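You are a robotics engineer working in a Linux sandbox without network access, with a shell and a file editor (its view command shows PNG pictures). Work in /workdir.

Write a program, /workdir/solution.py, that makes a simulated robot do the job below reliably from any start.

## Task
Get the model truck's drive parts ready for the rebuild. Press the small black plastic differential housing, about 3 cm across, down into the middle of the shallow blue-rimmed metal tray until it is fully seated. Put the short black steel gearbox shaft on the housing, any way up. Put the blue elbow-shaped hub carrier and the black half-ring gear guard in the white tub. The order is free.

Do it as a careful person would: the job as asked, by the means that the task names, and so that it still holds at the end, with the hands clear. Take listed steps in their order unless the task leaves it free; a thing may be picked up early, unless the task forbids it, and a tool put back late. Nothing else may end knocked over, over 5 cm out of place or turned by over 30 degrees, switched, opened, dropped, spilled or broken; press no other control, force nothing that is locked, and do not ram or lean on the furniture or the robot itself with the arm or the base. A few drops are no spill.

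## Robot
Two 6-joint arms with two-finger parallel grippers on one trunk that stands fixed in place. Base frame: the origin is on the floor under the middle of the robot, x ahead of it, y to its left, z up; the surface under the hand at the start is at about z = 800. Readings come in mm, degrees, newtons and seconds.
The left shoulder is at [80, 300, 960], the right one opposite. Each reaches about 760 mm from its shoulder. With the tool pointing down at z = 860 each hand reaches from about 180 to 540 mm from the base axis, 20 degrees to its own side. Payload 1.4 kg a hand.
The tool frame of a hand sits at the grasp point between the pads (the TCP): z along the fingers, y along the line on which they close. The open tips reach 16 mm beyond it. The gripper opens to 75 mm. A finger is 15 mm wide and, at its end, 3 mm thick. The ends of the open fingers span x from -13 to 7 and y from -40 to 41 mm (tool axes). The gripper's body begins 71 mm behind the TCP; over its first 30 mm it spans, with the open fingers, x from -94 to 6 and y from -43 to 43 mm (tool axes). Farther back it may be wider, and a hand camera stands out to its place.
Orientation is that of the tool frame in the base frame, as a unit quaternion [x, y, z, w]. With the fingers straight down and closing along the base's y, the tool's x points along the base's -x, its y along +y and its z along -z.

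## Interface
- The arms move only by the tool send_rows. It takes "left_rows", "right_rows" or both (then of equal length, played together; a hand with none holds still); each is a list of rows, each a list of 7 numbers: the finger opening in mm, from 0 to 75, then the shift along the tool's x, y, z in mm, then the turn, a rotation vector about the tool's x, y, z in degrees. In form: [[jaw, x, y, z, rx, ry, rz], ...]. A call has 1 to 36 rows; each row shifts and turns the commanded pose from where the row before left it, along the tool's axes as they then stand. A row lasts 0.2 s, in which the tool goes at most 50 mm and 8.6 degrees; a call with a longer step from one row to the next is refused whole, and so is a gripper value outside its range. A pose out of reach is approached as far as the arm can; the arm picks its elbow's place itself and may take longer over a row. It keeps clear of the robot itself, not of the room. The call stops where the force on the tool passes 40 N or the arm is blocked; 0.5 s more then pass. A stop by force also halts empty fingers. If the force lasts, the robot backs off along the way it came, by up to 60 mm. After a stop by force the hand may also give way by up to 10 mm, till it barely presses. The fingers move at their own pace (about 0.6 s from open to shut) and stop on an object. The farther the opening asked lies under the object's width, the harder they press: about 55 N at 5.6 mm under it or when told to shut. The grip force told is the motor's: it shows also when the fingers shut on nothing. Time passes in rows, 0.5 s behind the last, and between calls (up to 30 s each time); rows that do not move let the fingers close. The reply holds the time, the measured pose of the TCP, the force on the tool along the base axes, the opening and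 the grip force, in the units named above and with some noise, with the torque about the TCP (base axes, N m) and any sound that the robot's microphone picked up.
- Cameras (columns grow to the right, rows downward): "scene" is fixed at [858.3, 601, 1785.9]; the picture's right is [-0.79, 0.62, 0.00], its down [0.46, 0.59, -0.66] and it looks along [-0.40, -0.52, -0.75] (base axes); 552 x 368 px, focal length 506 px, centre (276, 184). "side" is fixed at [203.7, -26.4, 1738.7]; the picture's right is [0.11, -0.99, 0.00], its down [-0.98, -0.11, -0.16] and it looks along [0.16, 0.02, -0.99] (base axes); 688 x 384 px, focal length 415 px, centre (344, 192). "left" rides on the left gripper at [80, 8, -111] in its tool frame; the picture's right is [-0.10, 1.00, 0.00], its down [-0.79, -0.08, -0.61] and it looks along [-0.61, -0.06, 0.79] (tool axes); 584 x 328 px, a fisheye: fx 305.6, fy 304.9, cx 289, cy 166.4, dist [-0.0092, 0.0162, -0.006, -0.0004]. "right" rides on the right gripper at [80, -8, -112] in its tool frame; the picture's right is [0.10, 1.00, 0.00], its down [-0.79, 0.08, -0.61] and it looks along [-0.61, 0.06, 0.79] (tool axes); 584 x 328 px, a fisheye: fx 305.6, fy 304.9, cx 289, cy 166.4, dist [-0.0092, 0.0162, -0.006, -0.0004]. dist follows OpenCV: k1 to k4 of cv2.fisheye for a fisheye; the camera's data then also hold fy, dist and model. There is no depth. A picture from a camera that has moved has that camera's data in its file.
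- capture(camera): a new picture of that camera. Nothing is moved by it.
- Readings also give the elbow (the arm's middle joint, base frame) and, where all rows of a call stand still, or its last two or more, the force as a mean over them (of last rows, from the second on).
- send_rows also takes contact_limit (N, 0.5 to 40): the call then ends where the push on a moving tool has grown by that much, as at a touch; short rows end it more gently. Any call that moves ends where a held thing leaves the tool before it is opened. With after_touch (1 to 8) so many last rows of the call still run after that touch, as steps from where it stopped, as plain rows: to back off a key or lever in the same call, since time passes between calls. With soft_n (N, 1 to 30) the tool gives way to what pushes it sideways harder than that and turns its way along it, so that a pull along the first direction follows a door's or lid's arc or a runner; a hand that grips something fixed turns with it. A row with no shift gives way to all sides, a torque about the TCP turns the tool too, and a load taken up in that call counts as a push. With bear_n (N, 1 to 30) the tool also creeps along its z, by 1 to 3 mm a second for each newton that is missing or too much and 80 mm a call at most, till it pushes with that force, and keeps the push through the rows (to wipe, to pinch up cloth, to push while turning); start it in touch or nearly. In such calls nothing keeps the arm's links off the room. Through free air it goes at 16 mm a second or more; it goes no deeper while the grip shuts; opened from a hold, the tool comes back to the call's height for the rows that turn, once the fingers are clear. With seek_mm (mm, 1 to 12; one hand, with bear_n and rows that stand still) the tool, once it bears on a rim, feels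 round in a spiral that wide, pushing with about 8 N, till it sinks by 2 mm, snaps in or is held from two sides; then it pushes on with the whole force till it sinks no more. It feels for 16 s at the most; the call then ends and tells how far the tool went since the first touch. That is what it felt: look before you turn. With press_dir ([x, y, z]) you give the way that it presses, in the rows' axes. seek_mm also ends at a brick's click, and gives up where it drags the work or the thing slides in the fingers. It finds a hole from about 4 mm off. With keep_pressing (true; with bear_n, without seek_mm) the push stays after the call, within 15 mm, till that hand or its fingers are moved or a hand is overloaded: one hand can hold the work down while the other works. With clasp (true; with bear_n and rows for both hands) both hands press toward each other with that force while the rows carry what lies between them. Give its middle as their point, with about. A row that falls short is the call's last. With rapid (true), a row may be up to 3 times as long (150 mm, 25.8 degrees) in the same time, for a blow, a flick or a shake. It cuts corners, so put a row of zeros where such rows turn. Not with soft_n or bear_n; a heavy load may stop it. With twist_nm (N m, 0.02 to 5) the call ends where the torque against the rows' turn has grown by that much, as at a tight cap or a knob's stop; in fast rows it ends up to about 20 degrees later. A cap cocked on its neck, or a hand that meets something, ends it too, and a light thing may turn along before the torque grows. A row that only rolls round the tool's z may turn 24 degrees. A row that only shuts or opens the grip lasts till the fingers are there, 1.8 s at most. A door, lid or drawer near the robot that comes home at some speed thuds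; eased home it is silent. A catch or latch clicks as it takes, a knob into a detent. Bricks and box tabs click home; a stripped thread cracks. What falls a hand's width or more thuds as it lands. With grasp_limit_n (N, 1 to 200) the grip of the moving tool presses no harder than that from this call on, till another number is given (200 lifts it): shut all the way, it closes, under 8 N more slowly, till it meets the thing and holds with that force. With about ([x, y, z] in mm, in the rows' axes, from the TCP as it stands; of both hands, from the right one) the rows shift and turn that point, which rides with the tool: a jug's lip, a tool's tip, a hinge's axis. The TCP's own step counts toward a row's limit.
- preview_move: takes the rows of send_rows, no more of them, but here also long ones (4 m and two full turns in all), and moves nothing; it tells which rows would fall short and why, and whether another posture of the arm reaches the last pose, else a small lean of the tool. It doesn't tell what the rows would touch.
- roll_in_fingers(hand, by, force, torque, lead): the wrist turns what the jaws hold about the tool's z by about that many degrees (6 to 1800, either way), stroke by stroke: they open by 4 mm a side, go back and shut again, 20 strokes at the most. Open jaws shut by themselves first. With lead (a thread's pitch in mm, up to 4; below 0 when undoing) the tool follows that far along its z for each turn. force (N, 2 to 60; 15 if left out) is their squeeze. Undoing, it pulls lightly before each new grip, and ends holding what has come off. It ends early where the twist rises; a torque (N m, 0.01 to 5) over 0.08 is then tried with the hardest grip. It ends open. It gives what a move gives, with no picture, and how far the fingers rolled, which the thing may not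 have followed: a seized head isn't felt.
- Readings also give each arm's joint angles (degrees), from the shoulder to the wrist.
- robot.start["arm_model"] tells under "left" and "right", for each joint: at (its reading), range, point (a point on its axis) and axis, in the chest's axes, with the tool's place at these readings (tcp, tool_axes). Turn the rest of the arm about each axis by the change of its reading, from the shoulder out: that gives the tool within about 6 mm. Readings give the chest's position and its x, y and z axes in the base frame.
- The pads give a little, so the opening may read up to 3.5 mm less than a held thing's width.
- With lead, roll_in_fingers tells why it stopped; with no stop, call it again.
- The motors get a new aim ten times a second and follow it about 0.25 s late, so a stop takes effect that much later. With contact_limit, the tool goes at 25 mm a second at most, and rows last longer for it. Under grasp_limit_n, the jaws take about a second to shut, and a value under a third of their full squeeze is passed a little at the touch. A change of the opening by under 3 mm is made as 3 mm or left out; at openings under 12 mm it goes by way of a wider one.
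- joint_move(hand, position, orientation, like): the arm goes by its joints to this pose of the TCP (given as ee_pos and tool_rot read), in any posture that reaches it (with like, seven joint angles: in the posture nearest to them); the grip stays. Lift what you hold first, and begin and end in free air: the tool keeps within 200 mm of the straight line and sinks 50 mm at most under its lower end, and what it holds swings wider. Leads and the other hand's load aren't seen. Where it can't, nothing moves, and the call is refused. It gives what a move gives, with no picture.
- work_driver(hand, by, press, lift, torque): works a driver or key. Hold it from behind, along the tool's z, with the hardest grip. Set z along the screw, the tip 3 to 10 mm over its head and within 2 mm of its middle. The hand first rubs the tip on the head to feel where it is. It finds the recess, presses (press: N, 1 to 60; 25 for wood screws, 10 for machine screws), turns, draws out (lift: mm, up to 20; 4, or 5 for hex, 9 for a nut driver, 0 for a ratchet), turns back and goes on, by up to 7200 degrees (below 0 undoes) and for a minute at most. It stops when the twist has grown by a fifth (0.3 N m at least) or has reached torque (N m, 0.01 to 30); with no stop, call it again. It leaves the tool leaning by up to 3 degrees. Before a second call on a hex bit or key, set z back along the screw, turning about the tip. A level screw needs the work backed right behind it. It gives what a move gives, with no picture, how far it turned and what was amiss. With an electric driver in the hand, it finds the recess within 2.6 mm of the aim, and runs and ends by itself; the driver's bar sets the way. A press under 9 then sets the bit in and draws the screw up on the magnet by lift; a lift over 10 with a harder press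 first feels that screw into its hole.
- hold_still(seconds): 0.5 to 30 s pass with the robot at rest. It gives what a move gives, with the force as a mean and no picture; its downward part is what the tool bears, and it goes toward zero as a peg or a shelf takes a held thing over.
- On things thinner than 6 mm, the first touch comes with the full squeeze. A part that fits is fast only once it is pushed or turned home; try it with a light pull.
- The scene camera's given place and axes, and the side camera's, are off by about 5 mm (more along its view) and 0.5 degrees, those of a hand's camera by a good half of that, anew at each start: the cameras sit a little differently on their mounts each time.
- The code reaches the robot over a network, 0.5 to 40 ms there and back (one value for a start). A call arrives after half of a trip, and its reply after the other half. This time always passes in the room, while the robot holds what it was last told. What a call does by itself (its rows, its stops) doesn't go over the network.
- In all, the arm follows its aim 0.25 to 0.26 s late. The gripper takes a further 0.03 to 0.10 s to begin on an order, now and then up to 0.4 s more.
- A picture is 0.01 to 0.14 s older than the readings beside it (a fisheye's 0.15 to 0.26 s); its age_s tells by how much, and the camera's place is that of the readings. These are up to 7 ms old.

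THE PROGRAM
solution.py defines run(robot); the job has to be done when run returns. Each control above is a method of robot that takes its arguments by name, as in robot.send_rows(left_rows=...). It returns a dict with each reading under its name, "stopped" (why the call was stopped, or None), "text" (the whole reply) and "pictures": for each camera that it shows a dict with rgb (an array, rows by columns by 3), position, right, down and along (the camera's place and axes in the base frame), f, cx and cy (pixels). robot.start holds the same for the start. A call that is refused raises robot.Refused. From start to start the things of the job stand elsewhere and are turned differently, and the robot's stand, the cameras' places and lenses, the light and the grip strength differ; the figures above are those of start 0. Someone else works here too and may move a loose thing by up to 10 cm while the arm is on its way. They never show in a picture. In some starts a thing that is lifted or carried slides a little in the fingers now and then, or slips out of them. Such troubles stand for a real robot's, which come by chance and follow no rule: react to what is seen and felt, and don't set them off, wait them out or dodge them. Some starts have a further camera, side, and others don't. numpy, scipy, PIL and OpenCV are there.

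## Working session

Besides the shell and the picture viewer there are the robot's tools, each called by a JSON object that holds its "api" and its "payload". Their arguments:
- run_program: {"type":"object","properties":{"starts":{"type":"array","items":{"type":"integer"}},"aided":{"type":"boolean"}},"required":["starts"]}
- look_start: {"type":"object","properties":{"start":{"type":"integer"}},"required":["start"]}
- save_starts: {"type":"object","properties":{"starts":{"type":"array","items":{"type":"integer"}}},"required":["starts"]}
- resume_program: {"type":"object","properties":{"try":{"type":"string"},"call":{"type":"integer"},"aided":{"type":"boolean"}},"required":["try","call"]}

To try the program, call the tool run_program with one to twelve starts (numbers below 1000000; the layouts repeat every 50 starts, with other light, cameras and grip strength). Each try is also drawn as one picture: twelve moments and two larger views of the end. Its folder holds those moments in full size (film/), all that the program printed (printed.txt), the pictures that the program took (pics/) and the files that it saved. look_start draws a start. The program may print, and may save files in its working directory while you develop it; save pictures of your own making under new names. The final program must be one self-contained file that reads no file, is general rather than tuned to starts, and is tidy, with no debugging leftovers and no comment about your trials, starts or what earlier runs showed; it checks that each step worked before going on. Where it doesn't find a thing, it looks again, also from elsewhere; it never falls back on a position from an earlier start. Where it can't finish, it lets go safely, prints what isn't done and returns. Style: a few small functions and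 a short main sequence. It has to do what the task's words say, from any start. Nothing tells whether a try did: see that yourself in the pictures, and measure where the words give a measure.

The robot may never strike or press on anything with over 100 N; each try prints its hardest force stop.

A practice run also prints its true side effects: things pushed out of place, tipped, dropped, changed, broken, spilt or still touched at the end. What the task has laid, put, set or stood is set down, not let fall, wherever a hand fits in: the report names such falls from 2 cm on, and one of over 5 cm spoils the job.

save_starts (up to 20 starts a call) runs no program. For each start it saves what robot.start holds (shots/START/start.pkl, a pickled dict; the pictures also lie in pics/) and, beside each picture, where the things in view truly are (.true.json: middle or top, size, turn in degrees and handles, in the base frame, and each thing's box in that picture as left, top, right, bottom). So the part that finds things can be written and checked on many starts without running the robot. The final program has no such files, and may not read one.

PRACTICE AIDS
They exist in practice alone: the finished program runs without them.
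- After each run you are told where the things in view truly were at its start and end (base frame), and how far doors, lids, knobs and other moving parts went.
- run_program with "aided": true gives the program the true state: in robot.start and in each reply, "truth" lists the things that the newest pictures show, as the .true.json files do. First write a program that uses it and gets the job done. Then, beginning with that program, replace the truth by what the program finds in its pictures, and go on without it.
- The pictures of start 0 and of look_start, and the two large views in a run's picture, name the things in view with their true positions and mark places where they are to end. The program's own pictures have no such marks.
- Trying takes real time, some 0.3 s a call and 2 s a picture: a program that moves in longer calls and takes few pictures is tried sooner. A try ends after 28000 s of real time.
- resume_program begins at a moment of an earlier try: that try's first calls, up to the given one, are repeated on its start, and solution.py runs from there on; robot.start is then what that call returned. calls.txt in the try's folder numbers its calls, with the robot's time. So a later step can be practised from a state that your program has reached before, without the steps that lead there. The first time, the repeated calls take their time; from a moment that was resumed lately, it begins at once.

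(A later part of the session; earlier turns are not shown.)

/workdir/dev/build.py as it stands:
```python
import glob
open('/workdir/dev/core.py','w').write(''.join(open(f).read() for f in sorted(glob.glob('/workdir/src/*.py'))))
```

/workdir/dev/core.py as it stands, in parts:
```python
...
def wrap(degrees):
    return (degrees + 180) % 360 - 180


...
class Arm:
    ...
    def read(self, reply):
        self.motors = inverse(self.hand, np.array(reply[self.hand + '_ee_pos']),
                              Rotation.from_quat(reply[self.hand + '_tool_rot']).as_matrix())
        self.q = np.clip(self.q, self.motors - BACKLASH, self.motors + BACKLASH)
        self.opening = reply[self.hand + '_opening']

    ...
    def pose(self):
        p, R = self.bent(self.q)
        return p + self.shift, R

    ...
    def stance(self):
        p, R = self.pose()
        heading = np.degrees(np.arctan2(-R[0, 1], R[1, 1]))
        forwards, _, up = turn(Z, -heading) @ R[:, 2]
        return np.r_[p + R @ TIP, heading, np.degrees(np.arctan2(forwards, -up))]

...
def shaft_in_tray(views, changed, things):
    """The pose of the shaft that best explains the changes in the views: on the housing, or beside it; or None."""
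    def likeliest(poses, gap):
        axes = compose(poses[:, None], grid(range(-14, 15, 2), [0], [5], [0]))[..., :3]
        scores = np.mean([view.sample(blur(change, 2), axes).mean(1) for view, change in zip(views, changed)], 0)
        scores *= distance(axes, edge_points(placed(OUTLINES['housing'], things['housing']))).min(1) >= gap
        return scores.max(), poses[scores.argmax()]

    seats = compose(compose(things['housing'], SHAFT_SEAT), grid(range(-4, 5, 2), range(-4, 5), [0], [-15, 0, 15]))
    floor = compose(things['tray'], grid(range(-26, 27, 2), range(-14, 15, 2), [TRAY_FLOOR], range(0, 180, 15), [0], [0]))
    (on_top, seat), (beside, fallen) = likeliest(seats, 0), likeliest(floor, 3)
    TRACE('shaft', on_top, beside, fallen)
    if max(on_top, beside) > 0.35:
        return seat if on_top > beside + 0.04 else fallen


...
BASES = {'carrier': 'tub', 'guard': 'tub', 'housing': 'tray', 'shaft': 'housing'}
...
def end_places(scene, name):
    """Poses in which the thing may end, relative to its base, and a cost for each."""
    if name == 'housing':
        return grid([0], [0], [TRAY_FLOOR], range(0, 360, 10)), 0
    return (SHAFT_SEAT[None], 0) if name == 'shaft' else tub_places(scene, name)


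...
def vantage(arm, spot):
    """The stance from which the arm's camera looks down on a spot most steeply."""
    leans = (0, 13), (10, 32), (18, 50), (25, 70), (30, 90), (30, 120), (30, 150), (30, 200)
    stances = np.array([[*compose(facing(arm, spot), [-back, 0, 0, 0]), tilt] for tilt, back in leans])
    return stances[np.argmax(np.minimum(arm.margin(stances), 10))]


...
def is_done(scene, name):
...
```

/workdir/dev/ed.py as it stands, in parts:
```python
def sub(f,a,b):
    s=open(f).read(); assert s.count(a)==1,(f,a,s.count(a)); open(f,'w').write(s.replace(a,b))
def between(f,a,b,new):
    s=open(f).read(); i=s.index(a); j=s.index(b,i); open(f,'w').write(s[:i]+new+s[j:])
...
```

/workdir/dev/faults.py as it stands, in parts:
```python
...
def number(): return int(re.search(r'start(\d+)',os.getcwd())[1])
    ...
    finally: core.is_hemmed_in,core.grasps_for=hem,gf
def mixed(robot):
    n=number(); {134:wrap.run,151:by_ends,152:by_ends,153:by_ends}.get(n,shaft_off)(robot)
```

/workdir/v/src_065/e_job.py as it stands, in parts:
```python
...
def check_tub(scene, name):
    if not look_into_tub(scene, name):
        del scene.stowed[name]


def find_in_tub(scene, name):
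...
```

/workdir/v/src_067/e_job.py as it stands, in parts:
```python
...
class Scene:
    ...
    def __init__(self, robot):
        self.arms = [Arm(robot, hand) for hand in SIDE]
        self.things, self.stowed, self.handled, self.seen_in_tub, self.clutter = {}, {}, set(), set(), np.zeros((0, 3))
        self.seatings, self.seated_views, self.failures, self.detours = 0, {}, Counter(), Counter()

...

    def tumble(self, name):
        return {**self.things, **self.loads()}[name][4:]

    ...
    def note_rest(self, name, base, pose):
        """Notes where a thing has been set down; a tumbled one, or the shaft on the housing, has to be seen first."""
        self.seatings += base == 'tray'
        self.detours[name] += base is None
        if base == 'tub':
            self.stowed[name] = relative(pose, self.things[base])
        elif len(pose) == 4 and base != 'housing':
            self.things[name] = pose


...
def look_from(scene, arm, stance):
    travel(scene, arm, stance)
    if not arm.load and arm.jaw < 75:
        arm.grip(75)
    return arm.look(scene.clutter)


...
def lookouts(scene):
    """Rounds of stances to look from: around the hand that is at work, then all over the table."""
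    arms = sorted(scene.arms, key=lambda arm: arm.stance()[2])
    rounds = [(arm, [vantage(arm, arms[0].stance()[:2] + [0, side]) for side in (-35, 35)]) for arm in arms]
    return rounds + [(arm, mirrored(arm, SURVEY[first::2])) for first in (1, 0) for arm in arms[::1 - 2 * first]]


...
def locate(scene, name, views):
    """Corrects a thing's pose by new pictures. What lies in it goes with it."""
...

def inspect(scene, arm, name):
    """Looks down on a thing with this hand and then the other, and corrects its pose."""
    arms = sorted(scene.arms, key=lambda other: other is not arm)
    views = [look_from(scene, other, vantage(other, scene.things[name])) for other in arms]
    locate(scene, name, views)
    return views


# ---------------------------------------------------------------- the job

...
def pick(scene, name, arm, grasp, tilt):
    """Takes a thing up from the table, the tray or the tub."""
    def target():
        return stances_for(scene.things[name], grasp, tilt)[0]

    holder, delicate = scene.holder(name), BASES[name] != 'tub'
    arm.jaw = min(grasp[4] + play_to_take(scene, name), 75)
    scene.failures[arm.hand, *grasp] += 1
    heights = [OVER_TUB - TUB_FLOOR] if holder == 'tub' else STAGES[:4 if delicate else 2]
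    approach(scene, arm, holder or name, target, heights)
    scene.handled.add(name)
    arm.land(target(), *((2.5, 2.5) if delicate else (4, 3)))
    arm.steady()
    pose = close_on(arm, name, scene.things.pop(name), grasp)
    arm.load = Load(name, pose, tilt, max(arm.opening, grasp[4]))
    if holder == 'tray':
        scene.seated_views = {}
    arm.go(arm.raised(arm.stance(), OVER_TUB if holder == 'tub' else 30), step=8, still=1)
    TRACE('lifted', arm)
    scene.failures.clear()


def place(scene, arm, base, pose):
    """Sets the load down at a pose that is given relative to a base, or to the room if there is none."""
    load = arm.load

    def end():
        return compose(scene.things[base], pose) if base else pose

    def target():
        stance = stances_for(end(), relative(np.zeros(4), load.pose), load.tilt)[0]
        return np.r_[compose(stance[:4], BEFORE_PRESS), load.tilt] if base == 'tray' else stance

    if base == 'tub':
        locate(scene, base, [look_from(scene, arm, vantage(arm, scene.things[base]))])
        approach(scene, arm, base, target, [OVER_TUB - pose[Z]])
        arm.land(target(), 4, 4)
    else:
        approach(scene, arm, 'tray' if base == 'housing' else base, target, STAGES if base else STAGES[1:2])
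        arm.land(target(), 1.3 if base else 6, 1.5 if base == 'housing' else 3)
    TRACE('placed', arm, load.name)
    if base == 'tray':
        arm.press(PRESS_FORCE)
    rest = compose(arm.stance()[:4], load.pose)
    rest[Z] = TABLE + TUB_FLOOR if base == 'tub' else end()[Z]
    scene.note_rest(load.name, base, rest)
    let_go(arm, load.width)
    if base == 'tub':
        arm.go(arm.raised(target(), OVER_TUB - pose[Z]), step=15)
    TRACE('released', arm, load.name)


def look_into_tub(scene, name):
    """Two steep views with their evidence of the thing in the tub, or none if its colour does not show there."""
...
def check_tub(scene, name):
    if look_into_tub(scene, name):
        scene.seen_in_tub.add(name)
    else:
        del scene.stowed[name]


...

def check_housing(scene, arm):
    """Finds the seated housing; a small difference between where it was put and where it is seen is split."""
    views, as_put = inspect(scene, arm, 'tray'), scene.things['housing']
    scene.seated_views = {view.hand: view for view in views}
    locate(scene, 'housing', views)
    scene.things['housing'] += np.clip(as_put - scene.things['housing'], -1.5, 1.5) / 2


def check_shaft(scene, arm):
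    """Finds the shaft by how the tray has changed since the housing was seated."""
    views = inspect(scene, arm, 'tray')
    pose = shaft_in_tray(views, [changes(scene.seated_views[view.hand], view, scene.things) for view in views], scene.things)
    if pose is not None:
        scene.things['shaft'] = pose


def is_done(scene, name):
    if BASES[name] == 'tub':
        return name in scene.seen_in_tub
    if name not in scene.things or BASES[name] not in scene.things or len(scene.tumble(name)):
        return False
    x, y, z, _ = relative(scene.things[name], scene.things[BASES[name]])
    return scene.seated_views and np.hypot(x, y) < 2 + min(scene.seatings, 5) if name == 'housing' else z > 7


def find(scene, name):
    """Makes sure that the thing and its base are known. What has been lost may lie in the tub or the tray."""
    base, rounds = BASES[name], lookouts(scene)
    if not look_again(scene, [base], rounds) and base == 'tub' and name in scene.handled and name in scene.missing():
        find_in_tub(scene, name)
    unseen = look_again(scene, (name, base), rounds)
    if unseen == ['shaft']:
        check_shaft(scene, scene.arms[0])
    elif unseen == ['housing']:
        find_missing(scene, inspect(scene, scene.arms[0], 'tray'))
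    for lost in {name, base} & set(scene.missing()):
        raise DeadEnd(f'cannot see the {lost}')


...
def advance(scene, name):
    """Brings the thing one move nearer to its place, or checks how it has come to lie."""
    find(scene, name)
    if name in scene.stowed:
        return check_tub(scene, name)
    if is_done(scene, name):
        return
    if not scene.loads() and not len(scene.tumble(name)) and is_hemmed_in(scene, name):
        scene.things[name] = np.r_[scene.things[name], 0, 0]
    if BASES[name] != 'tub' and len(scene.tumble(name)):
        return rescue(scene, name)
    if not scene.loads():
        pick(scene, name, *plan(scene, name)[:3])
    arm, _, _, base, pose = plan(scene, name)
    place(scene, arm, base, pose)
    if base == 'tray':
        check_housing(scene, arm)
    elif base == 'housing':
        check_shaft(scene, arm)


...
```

{"api": "run_program", "payload": {"starts": [134,151,152,153,154,155,156,157], "aided": true}}

```text
start 134: the program ran to its end; ended at 672 s after 254 calls; force stops 0; side effects: none; picture: runs/067_start134/film.png
truly, at the start (base frame, mm): differential housing middle [481.0, 165.0, 806.0], turned 93.0 degrees; blue parts tray top [521.0, -2.0, 802.0], turned 112.0 degrees; gearbox shaft middle [425.0, -178.0, 805.0], turned -139.0 degrees; blue hub carrier middle [318.0, -124.0, 808.0], turned 164.0 degrees; screw tub middle [534.0, -141.0, 834.0], turned -67.0 degrees; gear guard middle [585.0, 110.0, 810.0], turned -36.0 degrees; 8 mm socket screw middle [565.0, 324.0, 804.0], turned -90.0 degrees; swollen battery pack middle [575.0, -300.0, 815.0], turned -85.0 degrees; front right wheel hub middle [567.0, 409.0, 854.0], turned to 0.0 degrees (shut 0.0, open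 360.0); wire offcut middle [580.0, 265.0, 804.0], turned -90.0 degrees; outer pack socket middle [626.0, 308.0, 806.0], turned -16.0 degrees; wire offcut middle [620.0, 246.0, 804.0], turned -90.0 degrees; black battery lead middle [643.0, 386.0, 852.0]; red battery lead middle [649.0, 384.0, 853.0]; wire offcut middle [562.0, 511.0, 804.0], turned -90.0 degrees; slanted shim middle [675.0, 360.0, 804.0], turned -108.0 degrees
truly, at the end (base frame, mm): differential housing middle [520.0, -1.0, 808.0], turned 80.0 degrees; blue parts tray top [520.0, -2.0, 802.0], turned 112.0 degrees; gearbox shaft middle [524.0, 1.0, 819.0], turned -87.0 degrees; blue hub carrier middle [530.0, -113.0, 812.0], turned 14.0 degrees; screw tub middle [532.0, -138.0, 834.0], turned -67.0 degrees; gear guard middle [522.0, -153.0, 822.0], turned 48.0 degrees; front right wheel hub middle [567.0, 409.0, 854.0], turned to 0.0 degrees (shut 0.0, open 360.0); swollen battery pack middle [575.0, -300.0, 815.0], turned -85.0 degrees; wire offcut middle [580.0, 265.0, 804.0], turned -90.0 degrees; black battery lead middle [643.0, 386.0, 852.0]; red battery lead middle [649.0, 384.0, 853.0]; black power lead middle [644.0, 484.0, 873.0]; outer pack socket middle [626.0, 308.0, 806.0], turned -16.0 degrees; red power lead middle [649.0, 477.0, 877.0]; wire offcut middle [620.0, 246.0, 804.0], turned -90.0 degrees; outer battery door middle [616.0, 557.0, 818.0], turned to 90.0 degrees (shut 0.0, open 90.0)
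truly, parts that move: front right wheel hub turns from 0 (shut) to 360 (open) degrees: 0 at the start, 0 to 0 on the way, 0 at the end; steering wheel turns from -35 (shut) to 35 (open) degrees: -0 at the start, -0 to -0 on the way, -0 at the end; transmitter power switch slides from 0 (shut) to 8 (open) mm: 0 at the start, 0 to 0 on the way, 0 at the end; throttle trigger slides from 0 (shut) to 12 (open) mm: -0 at the start, -0 to -0 on the way, -0 at the end; outer battery door turns from 0 (shut) to 90 (open) degrees: 90 at the start, 90 to 90 on the way, 90 at the end; front outer door latch turns from 0 (shut) to 90 (open) degrees: 0 at the start, 0 to 0 on the way, 0 at the end

start 151: the program ran to its end; ended at 297 s after 148 calls; force stops 0; side effects: none; picture: runs/067_start151/film.png
truly, at the start (base frame, mm): differential housing middle [507.0, 160.0, 806.0], turned -72.0 degrees; blue parts tray top [587.0, -18.0, 802.0], turned -153.0 degrees; gearbox shaft middle [394.0, 32.0, 805.0], turned 19.0 degrees; blue hub carrier middle [412.0, -72.0, 808.0], turned -132.0 degrees; screw tub middle [580.0, -150.0, 834.0], turned -90.0 degrees; gear guard middle [619.0, 130.0, 810.0], turned -134.0 degrees; swollen battery pack middle [625.0, -300.0, 815.0], turned -85.0 degrees; front right wheel hub middle [617.0, 409.0, 854.0], turned to 0.0 degrees (shut 0.0, open 360.0); wire offcut middle [630.0, 265.0, 804.0], turned -90.0 degrees; wire offcut middle [670.0, 246.0, 804.0], turned -90.0 degrees; outer pack socket middle [676.0, 308.0, 806.0], turned -16.0 degrees; balance plug middle [658.0, 438.0, 847.0], turned -90.0 degrees; black battery lead middle [693.0, 386.0, 852.0]; red battery lead middle [699.0, 384.0, 853.0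]; slanted shim middle [725.0, 360.0, 804.0], turned -108.0 degrees; wide wedge shim middle [731.0, 343.0, 804.0], turned -90.0 degrees
truly, at the end (base frame, mm): differential housing middle [590.0, -20.0, 808.0], turned -173.0 degrees; blue parts tray top [587.0, -19.0, 802.0], turned -153.0 degrees; gearbox shaft middle [585.0, -19.0, 820.0], turned 25.0 degrees; blue hub carrier middle [412.0, -72.0, 808.0], turned -132.0 degrees; screw tub middle [580.0, -150.0, 834.0], turned -90.0 degrees; gear guard middle [619.0, 130.0, 810.0], turned -134.0 degrees; front right wheel hub middle [617.0, 409.0, 854.0], turned to 0.0 degrees (shut 0.0, open 360.0); swollen battery pack middle [625.0, -300.0, 815.0], turned -85.0 degrees; balance plug middle [658.0, 438.0, 847.0], turned -90.0 degrees; wire offcut middle [630.0, 265.0, 804.0], turned -90.0 degrees; black battery lead middle [693.0, 386.0, 852.0]; black power lead middle [694.0, 484.0, 873.0]; red battery lead middle [699.0, 384.0, 853.0]; outer pack socket middle [676.0, 308.0, 806.0], turned -16.0 degrees; red power lead middle [699.0, 477.0, 877.0]; front outer door latch middle [692.0, 497.0, 869.0], turned to 0.0 degrees (shut 0.0, open 90.0)
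truly, parts that move: front right wheel hub turns from 0 (shut) to 360 (open) degrees: 0 at the start, 0 to 0 on the way, 0 at the end; steering wheel turns from -35 (shut) to 35 (open) degrees: -0 at the start, -0 to -0 on the way, -0 at the end; front outer door latch turns from 0 (shut) to 90 (open) degrees: 0 at the start, 0 to 0 on the way, 0 at the end; outer battery door turns from 0 (shut) to 90 (open) degrees: 90 at the start, 90 to 90 on the way, 90 at the end; transmitter power switch slides from 0 (shut) to 8 (open) mm: 0 at the start, 0 to 0 on the way, 0 at the end; throttle trigger slides from 0 (shut) to 12 (open) mm: -0 at the start, -0 to -0 on the way, -0 at the end

start 152: the program ran to its end; ended at 356 s after 165 calls; force stops 0; side effects: none; picture: runs/067_start152/film.png
truly, at the start (base frame, mm): differential housing middle [356.0, 207.0, 806.0], turned 151.0 degrees; blue parts tray top [489.0, 49.0, 802.0], turned 144.0 degrees; gearbox shaft middle [249.0, -86.0, 805.0], turned 48.0 degrees; blue hub carrier middle [219.0, 28.0, 808.0], turned 137.0 degrees; screw tub middle [492.0, -93.0, 834.0], turned 52.0 degrees; gear guard middle [567.0, 177.0, 810.0], turned 97.0 degrees; swollen battery pack middle [525.0, -300.0, 815.0], turned -85.0 degrees; wire offcut middle [530.0, 265.0, 804.0], turned -90.0 degrees; front right wheel hub middle [517.0, 409.0, 854.0], turned to 0.0 degrees (shut 0.0, open 360.0); outer pack socket middle [576.0, 308.0, 806.0], turned -16.0 degrees; wire offcut middle [570.0, 246.0, 804.0], turned -90.0 degrees; black battery lead middle [593.0, 386.0, 852.0]; red battery lead middle [599.0, 384.0, 853.0]; slanted shim middle [625.0, 360.0, 804.0], turned -108.0 degrees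; wide wedge shim middle [631.0, 343.0, 804.0], turned -90.0 degrees; wire offcut middle [512.0, 511.0, 804.0], turned -90.0 degrees
truly, at the end (base frame, mm): differential housing middle [490.0, 50.0, 808.0], turned 102.0 degrees; blue parts tray top [490.0, 49.0, 802.0], turned 144.0 degrees; gearbox shaft middle [491.0, 53.0, 819.0], turned -57.0 degrees; blue hub carrier middle [219.0, 28.0, 808.0], turned 137.0 degrees; screw tub middle [492.0, -93.0, 834.0], turned 52.0 degrees; gear guard middle [567.0, 177.0, 810.0], turned 97.0 degrees; front right wheel hub middle [517.0, 409.0, 854.0], turned to 0.0 degrees (shut 0.0, open 360.0); 8 mm socket screw middle [515.0, 324.0, 804.0], turned -90.0 degrees; swollen battery pack middle [525.0, -300.0, 815.0], turned -85.0 degrees; wire offcut middle [530.0, 265.0, 804.0], turned -90.0 degrees; black battery lead middle [593.0, 386.0, 852.0]; red battery lead middle [599.0, 384.0, 853.0]; black power lead middle [594.0, 484.0, 873.0]; red power lead middle [599.0, 477.0, 877.0]; outer pack socket middle [576.0, 308.0, 806.0], turned -16.0 degrees; red power lead middle [607.0, 506.0, 884.0]
truly, parts that move: front right wheel hub turns from 0 (shut) to 360 (open) degrees: 0 at the start, 0 to 0 on the way, 0 at the end; steering wheel turns from -35 (shut) to 35 (open) degrees: -0 at the start, -0 to -0 on the way, -0 at the end; transmitter power switch slides from 0 (shut) to 8 (open) mm: 0 at the start, 0 to 0 on the way, 0 at the end; outer battery door turns from 0 (shut) to 90 (open) degrees: 90 at the start, 90 to 90 on the way, 90 at the end; throttle trigger slides from 0 (shut) to 12 (open) mm: -0 at the start, -0 to -0 on the way, -0 at the end

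start 153: the program ran to its end; ended at 486 s after 226 calls; force stops 0; side effects: none; picture: runs/067_start153/film.png
truly, at the start (base frame, mm): differential housing middle [378.0, 99.0, 806.0], turned -85.0 degrees; blue parts tray top [586.0, 137.0, 802.0], turned 67.0 degrees; gearbox shaft middle [340.0, -143.0, 805.0], turned -96.0 degrees; blue hub carrier middle [290.0, 78.0, 808.0], turned -68.0 degrees; screw tub middle [594.0, -110.0, 834.0], turned -180.0 degrees; gear guard middle [608.0, 40.0, 810.0], turned 155.0 degrees; swollen battery pack middle [575.0, -300.0, 815.0], turned -85.0 degrees; wire offcut middle [580.0, 265.0, 804.0], turned -90.0 degrees; front right wheel hub middle [567.0, 409.0, 854.0], turned to 0.0 degrees (shut 0.0, open 360.0); outer pack socket middle [626.0, 308.0, 806.0], turned -16.0 degrees; wire offcut middle [620.0, 246.0, 804.0], turned -90.0 degrees; black battery lead middle [643.0, 386.0, 852.0]; blue parts tray middle [583.0, 136.0, 806.0], turned 87.0 degrees; red battery lead middle [649.0, 384.0, 853.0]; wire offcut middle [562.0, 511.0, 804.0], turned -90.0 degrees; slanted shim middle [675.0, 360.0, 804.0], turned -108.0 degrees
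truly, at the end (base frame, mm): differential housing middle [586.0, 137.0, 808.0], turned -149.0 degrees; blue parts tray top [586.0, 137.0, 802.0], turned 67.0 degrees; gearbox shaft middle [582.0, 137.0, 819.0], turned 51.0 degrees; blue hub carrier middle [290.0, 78.0, 808.0], turned -68.0 degrees; screw tub middle [594.0, -110.0, 834.0], turned -180.0 degrees; gear guard middle [608.0, 40.0, 810.0], turned 155.0 degrees; front right wheel hub middle [567.0, 409.0, 854.0], turned to 0.0 degrees (shut 0.0, open 360.0); 8 mm socket screw middle [565.0, 324.0, 804.0], turned -90.0 degrees; swollen battery pack middle [575.0, -300.0, 815.0], turned -85.0 degrees; wire offcut middle [580.0, 265.0, 804.0], turned -90.0 degrees; black battery lead middle [643.0, 386.0, 852.0]; red battery lead middle [649.0, 384.0, 853.0]; black power lead middle [644.0, 484.0, 873.0]; outer pack socket middle [626.0, 308.0, 806.0], turned -16.0 degrees; red power lead middle [649.0, 477.0, 877.0]; wire offcut middle [620.0, 246.0, 804.0], turned -90.0 degrees
truly, parts that move: front right wheel hub turns from 0 (shut) to 360 (open) degrees: 0 at the start, 0 to 0 on the way, 0 at the end; steering wheel turns from -35 (shut) to 35 (open) degrees: -0 at the start, -0 to -0 on the way, -0 at the end; transmitter power switch slides from 0 (shut) to 8 (open) mm: 0 at the start, 0 to 0 on the way, 0 at the end; outer battery door turns from 0 (shut) to 90 (open) degrees: 90 at the start, 90 to 90 on the way, 90 at the end; throttle trigger slides from 0 (shut) to 12 (open) mm: -0 at the start, -0 to -0 on the way, -0 at the end

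start 154: the program ran to its end; ended at 1503 s after 619 calls; force stops 0; side effects: screw tub was pushed out of place; tray blue was pushed out of place; picture: runs/067_start154/film.png
truly, at the start (base frame, mm): differential housing middle [410.0, -48.0, 806.0], turned -29.0 degrees; blue parts tray top [614.0, 39.0, 802.0], turned -108.0 degrees; gearbox shaft middle [470.0, -63.0, 805.0], turned -160.0 degrees; blue hub carrier middle [352.0, -23.0, 808.0], turned 61.0 degrees; screw tub middle [530.0, -150.0, 834.0], turned -90.0 degrees; gear guard middle [515.0, 123.0, 810.0], turned 93.0 degrees; swollen battery pack middle [575.0, -300.0, 815.0], turned -85.0 degrees; wire offcut middle [580.0, 265.0, 804.0], turned -90.0 degrees; front right wheel hub middle [567.0, 409.0, 854.0], turned to 0.0 degrees (shut 0.0, open 360.0); outer pack socket middle [626.0, 308.0, 806.0], turned -16.0 degrees; wire offcut middle [620.0, 246.0, 804.0], turned -90.0 degrees; balance plug middle [608.0, 438.0, 847.0], turned -90.0 degrees; black battery lead middle [643.0, 386.0, 852.0]; red battery lead middle [649.0, 384.0, 853.0]; wire offcut middle [562.0, 511.0, 804.0], turned -90.0 degrees; slanted shim middle [675.0, 360.0, 804.0], turned -108.0 degrees
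truly, at the end (base frame, mm): differential housing middle [305.0, 97.0, 808.0], turned -133.0 degrees; blue parts tray top [308.0, 72.0, 802.0], turned -100.0 degrees; gearbox shaft middle [382.0, 62.0, 805.0], turned 10.0 degrees; blue hub carrier middle [352.0, -23.0, 808.0], turned 61.0 degrees; screw tub middle [554.0, -170.0, 834.0], turned -133.0 degrees; gear guard middle [515.0, 123.0, 810.0], turned 93.0 degrees; front right wheel hub middle [567.0, 409.0, 854.0], turned to 0.0 degrees (shut 0.0, open 360.0); swollen battery pack middle [575.0, -300.0, 815.0], turned -85.0 degrees; balance plug middle [608.0, 438.0, 847.0], turned -90.0 degrees; blue parts tray middle [311.0, 73.0, 806.0], turned -80.0 degrees; black battery lead middle [643.0, 386.0, 852.0]; red battery lead middle [649.0, 384.0, 853.0]; outer pack socket middle [626.0, 308.0, 806.0], turned -16.0 degrees; black power lead middle [644.0, 484.0, 873.0]; red power lead middle [649.0, 477.0, 877.0]; front outer door latch middle [642.0, 497.0, 869.0], turned to 0.0 degrees (shut 0.0, open 90.0)
truly, parts that move: front right wheel hub turns from 0 (shut) to 360 (open) degrees: 0 at the start, 0 to 0 on the way, 0 at the end; steering wheel turns from -35 (shut) to 35 (open) degrees: -0 at the start, -0 to -0 on the way, -0 at the end; transmitter power switch slides from 0 (shut) to 8 (open) mm: 0 at the start, 0 to 0 on the way, 0 at the end; front outer door latch turns from 0 (shut) to 90 (open) degrees: 0 at the start, 0 to 0 on the way, 0 at the end; outer battery door turns from 0 (shut) to 90 (open) degrees: 90 at the start, 90 to 90 on the way, 90 at the end; throttle trigger slides from 0 (shut) to 12 (open) mm: -0 at the start, -0 to -0 on the way, -0 at the end

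start 155: the program ran to its end; ended at 275 s after 135 calls; force stops 0; side effects: none; picture: runs/067_start155/film.png
truly, at the start (base frame, mm): differential housing middle [327.0, 98.0, 806.0], turned -144.0 degrees; blue parts tray top [515.0, 116.0, 802.0], turned -118.0 degrees; gearbox shaft middle [403.0, -125.0, 805.0], turned 116.0 degrees; blue hub carrier middle [356.0, -72.0, 808.0], turned -84.0 degrees; screw tub middle [570.0, -98.0, 834.0], turned 95.0 degrees; gear guard middle [600.0, 102.0, 810.0], turned -97.0 degrees; swollen battery pack middle [575.0, -250.0, 815.0], turned -85.0 degrees; 8 mm socket screw middle [565.0, 374.0, 804.0], turned -90.0 degrees; wire offcut middle [580.0, 315.0, 804.0], turned -90.0 degrees; blue parts tray middle [519.0, 116.0, 806.0], turned -98.0 degrees; front right wheel hub middle [567.0, 459.0, 854.0], turned to 0.0 degrees (shut 0.0, open 360.0); wire offcut middle [620.0, 296.0, 804.0], turned -90.0 degrees; outer pack socket middle [626.0, 358.0, 806.0], turned -16.0 degrees; black battery lead middle [643.0, 436.0, 852.0]; red battery lead middle [649.0, 434.0, 853.0]; slanted shim middle [675.0, 410.0, 804.0], turned -108.0 degrees
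truly, at the end (base frame, mm): differential housing middle [515.0, 117.0, 808.0], turned -161.0 degrees; blue parts tray top [515.0, 116.0, 802.0], turned -118.0 degrees; gearbox shaft middle [520.0, 126.0, 814.0], turned -55.0 degrees; blue hub carrier middle [366.0, -144.0, 808.0], turned -81.0 degrees; screw tub middle [570.0, -98.0, 834.0], turned 95.0 degrees; gear guard middle [600.0, 102.0, 810.0], turned -97.0 degrees; front right wheel hub middle [567.0, 459.0, 854.0], turned to 0.0 degrees (shut 0.0, open 360.0); 8 mm socket screw middle [565.0, 374.0, 804.0], turned -90.0 degrees; wire offcut middle [580.0, 315.0, 804.0], turned -90.0 degrees; swollen battery pack middle [575.0, -250.0, 815.0], turned -85.0 degrees; outer pack socket middle [626.0, 358.0, 806.0], turned -16.0 degrees; black battery lead middle [643.0, 436.0, 852.0]; wire offcut middle [620.0, 296.0, 804.0], turned -90.0 degrees; red battery lead middle [649.0, 434.0, 853.0]; blue parts tray middle [519.0, 116.0, 806.0], turned -98.0 degrees; black power lead middle [644.0, 534.0, 873.0]
truly, parts that move: front right wheel hub turns from 0 (shut) to 360 (open) degrees: 0 at the start, 0 to 0 on the way, 0 at the end; steering wheel turns from -35 (shut) to 35 (open) degrees: -0 at the start, -0 to -0 on the way, -0 at the end; transmitter power switch slides from 0 (shut) to 8 (open) mm: 0 at the start, 0 to 0 on the way, 0 at the end; throttle trigger slides from 0 (shut) to 12 (open) mm: -0 at the start, -0 to -0 on the way, -0 at the end

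start 156: the program ran to its end; ended at 575 s after 288 calls; force stops 0; side effects: none; picture: runs/067_start156/film.png
truly, at the start (base frame, mm): differential housing middle [448.0, 55.0, 806.0], turned -152.0 degrees; blue parts tray top [590.0, 63.0, 802.0], turned -157.0 degrees; gearbox shaft middle [372.0, -107.0, 805.0], turned 164.0 degrees; blue hub carrier middle [400.0, -39.0, 808.0], turned 12.0 degrees; screw tub middle [578.0, -78.0, 834.0], turned -98.0 degrees; gear guard middle [600.0, 175.0, 810.0], turned -147.0 degrees; swollen battery pack middle [575.0, -250.0, 815.0], turned -85.0 degrees; 8 mm socket screw middle [565.0, 374.0, 804.0], turned -90.0 degrees; wire offcut middle [580.0, 315.0, 804.0], turned -90.0 degrees; front right wheel hub middle [567.0, 459.0, 854.0], turned to 0.0 degrees (shut 0.0, open 360.0); wire offcut middle [620.0, 296.0, 804.0], turned -90.0 degrees; outer pack socket middle [626.0, 358.0, 806.0], turned -16.0 degrees; black battery lead middle [643.0, 436.0, 852.0]; red battery lead middle [649.0, 434.0, 853.0]; slanted shim middle [675.0, 410.0, 804.0], turned -108.0 degrees; wide wedge shim middle [681.0, 393.0, 804.0], turned -90.0 degrees
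truly, at the end (base frame, mm): differential housing middle [585.0, 70.0, 808.0], turned 166.0 degrees; blue parts tray top [586.0, 72.0, 802.0], turned -160.0 degrees; gearbox shaft middle [583.0, 74.0, 819.0], turned -103.0 degrees; blue hub carrier middle [400.0, -39.0, 808.0], turned 12.0 degrees; screw tub middle [578.0, -78.0, 834.0], turned -98.0 degrees; gear guard middle [600.0, 175.0, 810.0], turned -147.0 degrees; front right wheel hub middle [567.0, 459.0, 854.0], turned to 0.0 degrees (shut 0.0, open 360.0); wire offcut middle [580.0, 315.0, 804.0], turned -90.0 degrees; swollen battery pack middle [575.0, -250.0, 815.0], turned -85.0 degrees; outer pack socket middle [626.0, 358.0, 806.0], turned -16.0 degrees; black battery lead middle [643.0, 436.0, 852.0]; wire offcut middle [620.0, 296.0, 804.0], turned -90.0 degrees; red battery lead middle [649.0, 434.0, 853.0]; black power lead middle [644.0, 534.0, 873.0]; red power lead middle [649.0, 527.0, 877.0]; red power lead middle [657.0, 556.0, 884.0]
truly, parts that move: front right wheel hub turns from 0 (shut) to 360 (open) degrees: 0 at the start, 0 to 0 on the way, 0 at the end; steering wheel turns from -35 (shut) to 35 (open) degrees: -0 at the start, -0 to -0 on the way, -0 at the end; transmitter power switch slides from 0 (shut) to 8 (open) mm: 0 at the start, 0 to 0 on the way, 0 at the end; throttle trigger slides from 0 (shut) to 12 (open) mm: -0 at the start, -0 to -0 on the way, -0 at the end; outer battery door turns from 0 (shut) to 90 (open) degrees: 90 at the start, 90 to 90 on the way, 90 at the end

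start 157: the program ran to its end; ended at 525 s after 252 calls; force stops 0; side effects: none; picture: runs/067_start157/film.png
truly, at the start (base frame, mm): differential housing middle [399.0, 143.0, 806.0], turned 97.0 degrees; blue parts tray top [519.0, 3.0, 802.0], turned -60.0 degrees; gearbox shaft middle [417.0, -89.0, 805.0], turned -129.0 degrees; blue hub carrier middle [406.0, -188.0, 808.0], turned -36.0 degrees; screw tub middle [543.0, -185.0, 834.0], turned -47.0 degrees; gear guard middle [615.0, 19.0, 810.0], turned -134.0 degrees; front right wheel hub middle [567.0, 359.0, 854.0], turned to 0.0 degrees (shut 0.0, open 360.0); 8 mm socket screw middle [565.0, 274.0, 804.0], turned -90.0 degrees; swollen battery pack middle [575.0, -350.0, 815.0], turned -85.0 degrees; wire offcut middle [580.0, 215.0, 804.0], turned -90.0 degrees; outer pack socket middle [626.0, 258.0, 806.0], turned -16.0 degrees; black battery lead middle [643.0, 336.0, 852.0]; red battery lead middle [649.0, 334.0, 853.0]; 12 mm socket screw middle [562.0, 517.0, 804.0], turned -90.0 degrees; slanted shim middle [675.0, 310.0, 804.0], turned -108.0 degrees; wide wedge shim middle [681.0, 293.0, 804.0], turned -90.0 degrees
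truly, at the end (base frame, mm): differential housing middle [518.0, 3.0, 808.0], turned 83.0 degrees; blue parts tray top [521.0, 0.0, 802.0], turned -60.0 degrees; gearbox shaft middle [516.0, 0.0, 817.0], turned -96.0 degrees; blue hub carrier middle [406.0, -188.0, 808.0], turned -36.0 degrees; screw tub middle [543.0, -185.0, 834.0], turned -47.0 degrees; gear guard middle [615.0, 19.0, 810.0], turned -134.0 degrees; front right wheel hub middle [567.0, 359.0, 854.0], turned to 0.0 degrees (shut 0.0, open 360.0); swollen battery pack middle [575.0, -350.0, 815.0], turned -85.0 degrees; 8 mm socket screw middle [565.0, 274.0, 804.0], turned -90.0 degrees; black battery lead middle [643.0, 336.0, 852.0]; wire offcut middle [580.0, 215.0, 804.0], turned -90.0 degrees; outer battery door middle [616.0, 507.0, 818.0], turned to 90.0 degrees (shut 0.0, open 90.0); red battery lead middle [649.0, 334.0, 853.0]; outer pack socket middle [626.0, 258.0, 806.0], turned -16.0 degrees; wire offcut middle [620.0, 196.0, 804.0], turned -90.0 degrees; slanted shim middle [675.0, 310.0, 804.0], turned -108.0 degrees
truly, parts that move: front right wheel hub turns from 0 (shut) to 360 (open) degrees: 0 at the start, 0 to 0 on the way, 0 at the end; steering wheel turns from -35 (shut) to 35 (open) degrees: -0 at the start, -0 to -0 on the way, -0 at the end; transmitter power switch slides from 0 (shut) to 8 (open) mm: 0 at the start, 0 to 0 on the way, 0 at the end; outer battery door turns from 0 (shut) to 90 (open) degrees: 90 at the start, 90 to 90 on the way, 90 at the end; rear outer door latch turns from 0 (shut) to 90 (open) degrees: 0 at the start, 0 to 0 on the way, 0 at the end; front outer door latch turns from 0 (shut) to 90 (open) degrees: 0 at the start, 0 to 0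 on the way, 0 at the end; throttle trigger slides from 0 (shut) to 12 (open) mm: -0 at the start, -0 to -0 on the way, -0 at the end
```

```bash
cd /workdir; for s in 155 156 157; do echo $s; grep "shaft seat\|released shaft" runs/067_start$s/trace.txt | cut -c1-150; done; cut -c1-150 runs/067_start154/trace.txt | sed -n '/FAULT/,$p' | grep -v "refit tray s 0.1" | head -70
```

```text
155
c102 p37  released shaft rel [  93.8  153.7   -2.  -123. ] tilt 0.0
c127 p45  released shaft rel [ -1.3 -10.3  -7.   89. ] tilt 80.0
c134 p47  shaft seat 0.60 beside 0.52 [-18.  -2. 105.] true [-11.2   0.5  -5.    1. ]
156
c139 p47  released shaft rel [ 141.4  149.    -2.  -105. ] tilt 0.0
c164 p55  released shaft rel [  4.   18.1 -10.   63. ] tilt 135.0
c171 p57  shaft seat 0.04 beside 0.69 [ 20.   4. 105.] true [17.   2.5 -8.  -5. ]
c192 p61  released shaft rel [134.9 205.9 -12.   54. ] tilt 135.0
c281 p91  released shaft rel [ 3.7 -0.1  1.  74. ] tilt 134.0
c287 p93  shaft seat 0.70 beside 0.46 [ -8.  -8. 105.] true [ 2.2 -2.2  3.  -5. ]
157
c109 p41  released shaft rel [ -1.4 -17.2 -11.  144. ] tilt 90.0
c115 p43  shaft seat 0.28 beside 0.43 [ 18.  -4. 135.] true [  14.7    1.9   -9.  -120. ]
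c137 p47  released shaft rel [-120.9   57.6  -13.   126. ] tilt 90.0
c245 p75  released shaft rel [ -3.6  -1.9  -1.  164. ] tilt 63.0
c251 p77  shaft seat 0.72 beside 0.33 [  6.   8. 105.] true [ -1.8  -4.4   1.  -98. ]
FAULT (3, 7, 5, 15)
c212 p69  refit tray s 0.43 err [ 1.3  3.1 -0.6  0.6] tilt 0
c213 p69  land [ 3.8 -2.5  6. ]
c215 p69  land [ 5.  -2.3  7.4]
c217 p69  land [ 2.2 -0.4  4.8]
c219 p69  land [ 4.5 -3.1  6.9]
c221 p69  land [ 2.2 -3.1  7.1]
c223 p69  land [ 1.6 -2.8  6.2]
c225 p69  land [ 1.5 -1.   4.2]
c226 p69  land [ 0.7 -0.2  2.5]
c226 p69  placed b20 8.5 [-1.9 -2.1  1.7 -0.1] tilt 0
c228 p69  released shaft rel [ -7.6  16.7  -8.  141. ] tilt 133.0
c235 p71  shaft seat 0.29 beside 0.87 [ 14.  12. 150.] true [13.  13.2 -6.  62. ]
c235 p71 PLAN shaft 24.0 right [2. 0. 4. 0. 8.] 45 20
c238 p72  refit tray s 0.26 err [-3.2 -0.4 -1.  -2.7] tilt 0
c244 p75  refit tray s 0.25 err [-1.7  2.7 -2.8 -2.2] tilt 0
c245 p75  land [0.9 4.1 1.4]
c247 p75  land [1.3 0.2 0.6]
c249 p75  gripped b48 8.5 [1.8 0.5] [   1.    -2.4   -6.2 -109.8] tilt 134
c250 p75  lifted 8.2 [   0.4   -1.9   -9.  -109.9] tilt 133
c250 p75 PLAN shaft 6.5 right [3.8 0.  4.5 0.  8.5] 20 None [380.  60. 800.  60.]
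c254 p75  land [0.8 1.6 5.2]
c255 p75  land [0.8 1.7 5.1]
c256 p75  land [0.8 1.6 4.6]
c257 p75  land [0.1 1.5 3.9]
c257 p75  placed b71 8.8 [   2.5   -2.7   -5.9 -130. ] tilt 132
c259 p75  released shaft rel [241.   -0.6 -12.  132. ] tilt 135.0
c259 p75 PLAN housing 5.1 left [  0.    1.5   4.5 180.   14.3] 34 tray [  0.   0.   2. 280.]
c270 p79  land [ 1.4 -1.   6.1]
c271 p79  land [ 2.6 -0.6  5.7]
c272 p79  land [ 3.4 -1.1  6. ]
c274 p79  land [ 2.  -0.8  5.9]
c275 p79  land [ 1.7 -0.8  5.4]
c276 p79  land [ 2.  -0.7  5. ]
c277 p79  land [ 3.6 -0.8  5.1]
c278 p79  land [ 3.6 -1.   5.7]
c279 p79  land [ 3.9 -1.2  5.4]
c281 p79  gripped b20 1.0 [4.  5.1] [11.2  1.6  1.4 -8. ] tilt 0
missed the housing
c288 p81 search housing 0.30 None 
c288 p81 search shaft 0.30 None 
c294 p83 search housing 0.30 None 
c294 p83 search shaft 0.30 None 
c306 p89 search housing 0.30 None 
c306 p89 search shaft 0.12 [382.   63.5 800.   62.9] err [ -0.6   1.   10.  114.9] tilt 135
c319 p95 search housing 0.30 None 
c331 p101 search housing 0.30 None 
c344 p107 search housing 0.30 None 
c350 p109 search housing 0.30 None 
c350 p109 search shaft 0.10 [381.6  62.9 800.  421.4] err [ -1.    0.5  10.  113.4] tilt 135
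c355 p111 search housing 0.30 None 
cannot see the housing
c359 p113 search housing 0.18 [618.4  53.4 800.  547.1] err [-0.6 -0.6 -2.  13.1] tilt 0
c365 p115 search housing 0.24 [618.7  56.9 800.  174.3] err [-0.3  2.9 -2.   0.3] tilt 0
c365 p115 PLAN housing 33.1 left [  0.5  -0.5   4.7 180.   19.3] 49 20
c374 p119  refit tray s 0.38 err [ 0.   2.6 -1.   3.1] tilt 0
c375 p119  land [-0.3  0.5  0.3]
c376 p119  gripped b67 17.2 [-0.3  0.4] [ 3.5 -1.8 -0.5 -1.4] tilt 8
c377 p119  lifted 16.0 [ 3.4 -0.4 -2.2  0.3] tilt 8
c377 p119 PLAN housing 6.6 left [   0.8   -0.5    5.1 -180.    19.3] 20 None [440. -40. 800. 135.]
c381 p119  land [ 2.6 -2.3  6.1]
c382 p119  land [ 2.5 -2.2  6. ]
c383 p119  land [ 2.5 -1.8  2.3]
c383 p119  placed b59 16.2 [ 6.2  0.2 -0.3 -5.1] tilt 9
c385 p119  released housing rel [-26.6  -4.2   2.  -86. ] tilt 0.0
c390 p121 search housing 0.30 None 
c395 p123 search housing 0.30 None 
c407 p129 search housing 0.30 None 
c420 p135 search housing 0.30 None 
c432 p141 search housing 0.30 None 
```

```bash
cd /workdir && python - <<'E'
import sys; sys.path.insert(0,'/workdir/dev')
from ed import *
sub(C,"on_top > beside + 0.04","on_top > beside + 0.1")
sub(J,"self.handled, self.seen_in_tub, self.clutter =","self.handled, self.unchecked, self.clutter =")
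sub(J,'''        self.detours[name] += base is None
''','''        self.detours[name] += base is None
        if base in ('tub', 'tray'):
            self.unchecked.add(name)
''')
between(J,"def inspect(","# ---------------------------------------------------------------- the job",'''def inspect_tray(scene):
    """Looks down on the tray with the hand that is at work and then with the other, and corrects its pose."""
    views = [look_from(scene, arm, vantage(arm, scene.things['tray'])) for arm in scene.lower_arm_first()]
    locate(scene, 'tray', views)
    return views


''')
sub(J,'''    def tumble(self, name):
''','''    def lower_arm_first(self):
        return sorted(self.arms, key=lambda arm: arm.stance()[Z])

    def tumble(self, name):
''')
sub(J,"    arms = sorted(scene.arms, key=lambda arm: arm.stance()[2])\n","    arms = scene.lower_arm_first()\n")
sub(J,'''    if look_into_tub(scene, name):
        scene.seen_in_tub.add(name)
    else:
        del scene.stowed[name]
''','''    if not look_into_tub(scene, name):
        del scene.stowed[name]
    scene.unchecked.remove(name)
''')
sub(J,"def check_housing(scene, arm):","def check_housing(scene):")
sub(J,"inspect(scene, arm, 'tray'), scene.things['housing']","inspect_tray(scene), scene.things['housing']")
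sub(J,'''    scene.things['housing'] += np.clip(as_put - scene.things['housing'], -1.5, 1.5) / 2
''','''    scene.things['housing'] += np.clip(as_put - scene.things['housing'], -1.5, 1.5) / 2
    scene.unchecked.remove('housing')
''')
sub(J,"def check_shaft(scene, arm):","def check_shaft(scene):")
sub(J,"    views = inspect(scene, arm, 'tray')\n","    views = inspect_tray(scene)\n")
sub(J,'''    if BASES[name] == 'tub':
        return name in scene.seen_in_tub
''','''    if BASES[name] == 'tub' or name in scene.unchecked:
        return name in scene.stowed and name not in scene.unchecked
''')
sub(J,"        check_shaft(scene, scene.arms[0])\n","        check_shaft(scene)\n")
sub(J,"inspect(scene, scene.arms[0], 'tray')","inspect_tray(scene)")
sub(J,'''    if name in scene.stowed:
        return check_tub(scene, name)
''','''    if name in scene.unchecked:
        return check_housing(scene) if name == 'housing' else check_tub(scene, name)
''')
sub(J,'''    if base == 'tray':
        check_housing(scene, arm)
    elif base == 'housing':
        check_shaft(scene, arm)
''','''    if base == 'housing':
        check_shaft(scene)
''')
sub(J,'''    if holder == 'tray':
        scene.seated_views = {}
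''','''    if name == 'housing':
        scene.seated_views = {}
''')
sub(J,'''    scene.handled.add(name)
''','''    scene.handled.add(name)
    if name == 'shaft' and holder == 'tray':
        scene.unchecked.add('housing')
''')
E
python dev/build.py; grep -n "seated_views\|unchecked" src/e_job.py; sed -n '/^def is_done/,$p' src/e_job.py
```

```text
21:        self.things, self.stowed, self.handled, self.unchecked, self.clutter = {}, {}, set(), set(), np.zeros((0, 3))
22:        self.seatings, self.seated_views, self.failures, self.detours = 0, {}, Counter(), Counter()
54:            self.unchecked.add(name)
236:        scene.unchecked.add('housing')
242:        scene.seated_views = {}
290:    scene.unchecked.remove(name)
307:    scene.seated_views = {view.hand: view for view in views}
310:    scene.unchecked.remove('housing')
316:    pose = shaft_in_tray(views, [changes(scene.seated_views[view.hand], view, scene.things) for view in views], scene.things)
322:    if BASES[name] == 'tub' or name in scene.unchecked:
323:        return name in scene.stowed and name not in scene.unchecked
327:    return scene.seated_views and np.hypot(x, y) < 2 + min(scene.seatings, 5) if name == 'housing' else z > 7
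356:    if name in scene.unchecked:
def is_done(scene, name):
    if BASES[name] == 'tub' or name in scene.unchecked:
        return name in scene.stowed and name not in scene.unchecked
    if name not in scene.things or BASES[name] not in scene.things or len(scene.tumble(name)):
        return False
    x, y, z, _ = relative(scene.things[name], scene.things[BASES[name]])
    return scene.seated_views and np.hypot(x, y) < 2 + min(scene.seatings, 5) if name == 'housing' else z > 7


def find(scene, name):
    """Makes sure that the thing and its base are known. What has been lost may lie in the tub or the tray."""
    base, rounds = BASES[name], lookouts(scene)
    if not look_again(scene, [base], rounds) and base == 'tub' and name in scene.handled and name in scene.missing():
        find_in_tub(scene, name)
    unseen = look_again(scene, (name, base), rounds)
    if unseen == ['shaft']:
        check_shaft(scene)
    elif unseen == ['housing']:
        find_missing(scene, inspect_tray(scene))
    for lost in {name, base} & set(scene.missing()):
        raise DeadEnd(f'cannot see the {lost}')


def rescue(scene, name):
    """Puts a tumbled housing or a fallen shaft on bare table, and rolls the housing towards upright on the way."""
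    if not scene.loads():
        arm, grasp, tilt, new_tilt = plan_rescue(scene, name)
        pick(scene, name, arm, grasp, tilt)
        arm.load = arm.load._replace(tilt=new_tilt)
    put_aside(scene)


def advance(scene, name):
    """Brings the thing one move nearer to its place, or checks how it has come to lie."""
    find(scene, name)
    if name in scene.unchecked:
        return check_housing(scene) if name == 'housing' else check_tub(scene, name)
    if is_done(scene, name):
        return
    if not scene.loads() and not len(scene.tumble(name)) and is_hemmed_in(scene, name):
        scene.things[name] = np.r_[scene.things[name], 0, 0]
    if BASES[name] != 'tub' and len(scene.tumble(name)):
        return rescue(scene, name)
    if not scene.loads():
        pick(scene, name, *plan(scene, name)[:3])
    arm, _, _, base, pose = plan(scene, name)
    place(scene, arm, base, pose)
    if base == 'housing':
        check_shaft(scene)


def put_aside(scene):
    for arm in scene.arms:
        if arm.load:
            place(scene, arm, None, plan(scene, arm.load.name, aside_only=True)[-1])


def withdraw(scene):
    for arm in scene.arms:
        park(scene, arm)


def attempt(scene, step, *details):
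    """Runs a step with both arms in a known state. Gives what set it back, or None."""
    try:
        for arm in scene.arms:
            arm.recover()
        step(scene, *details)
    except Exception as setback:
        TRACE('setback', setback)
        print(setback)
        return setback


def insist(scene, step):
    """Tries a step up to three times, and tells whether it worked."""
    return not all(attempt(scene, step) for _ in range(3))


def work_on(scene, name):
    """Moves a thing on till it is in its place or out of sight or reach, and ends with empty hands."""
    for _ in range(7):
        if is_done(scene, name) or name == 'shaft' and not is_done(scene, 'housing'):
            break
        if isinstance(attempt(scene, advance, name), DeadEnd):
            scene.things.pop(name, None)
            break
    insist(scene, put_aside)


def run(robot):
    scene = Scene(robot)
    if insist(scene, survey):
        for name in 3 * ('guard', 'carrier', 'housing', 'shaft'):
            work_on(scene, name)
    insist(scene, withdraw)
    for name in BASES:
        print(f'The {name} is', 'in its place.' if is_done(scene, name) else 'NOT in its place.')
```

```bash
cd /workdir && python - <<'E'
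import sys; sys.path.insert(0,'/workdir/dev')
from ed import *
sub(J,'''    if name == 'shaft' and holder == 'tray':
        scene.unchecked.add('housing')
''','')
sub(J,'''    if name == 'housing':
        scene.seated_views = {}
''','''    if name == 'housing':
        scene.seated_views = {}
    elif holder == 'tray' and is_done(scene, 'housing'):
        scene.unchecked.add('housing')
''')
sub(J,'''    scene.unchecked.remove('housing')
''','')
sub(J,'''    scene.seated_views = {view.hand: view for view in views}
''','''    scene.seated_views = {view.hand: view for view in views}
    scene.unchecked.remove('housing')
''')
sub(J,'''    if BASES[name] == 'tub' or name in scene.unchecked:
        return name in scene.stowed and name not in scene.unchecked
''','''    if name in scene.unchecked:
        return False
    if BASES[name] == 'tub':
        return name in scene.stowed
''')
sub(J,"for _ in range(7):","for _ in range(10):")
s=open('dev/faults.py').read()
s=s[:s.index('def mixed')]+'''def mixed(robot):
    (shaft_off if number()<160 else wrap.run)(robot)
'''
open('dev/faults.py','w').write(s)
E
python dev/build.py; sed -n '/^def pick/,/^def place/p' src/e_job.py; awk 'length>125' src/*.py; python -m pyflakes dev/core.py 2>&1 | grep -v TRACE | head; cp -r src v/src_068
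```

```text
def pick(scene, name, arm, grasp, tilt):
    """Takes a thing up from the table, the tray or the tub."""
    def target():
        return stances_for(scene.things[name], grasp, tilt)[0]

    holder, delicate = scene.holder(name), BASES[name] != 'tub'
    arm.jaw = min(grasp[4] + play_to_take(scene, name), 75)
    scene.failures[arm.hand, *grasp] += 1
    heights = [OVER_TUB - TUB_FLOOR] if holder == 'tub' else STAGES[:4 if delicate else 2]
    approach(scene, arm, holder or name, target, heights)
    scene.handled.add(name)
    arm.land(target(), *((2.5, 2.5) if delicate else (4, 3)))
    arm.steady()
    pose = close_on(arm, name, scene.things.pop(name), grasp)
    arm.load = Load(name, pose, tilt, max(arm.opening, grasp[4]))
    if name == 'housing':
        scene.seated_views = {}
    elif holder == 'tray' and is_done(scene, 'housing'):
        scene.unchecked.add('housing')
    arm.go(arm.raised(arm.stance(), OVER_TUB if holder == 'tub' else 30), step=8, still=1)
    TRACE('lifted', arm)
    scene.failures.clear()


def place(scene, arm, base, pose):
python3.13: No module named pyflakes
```

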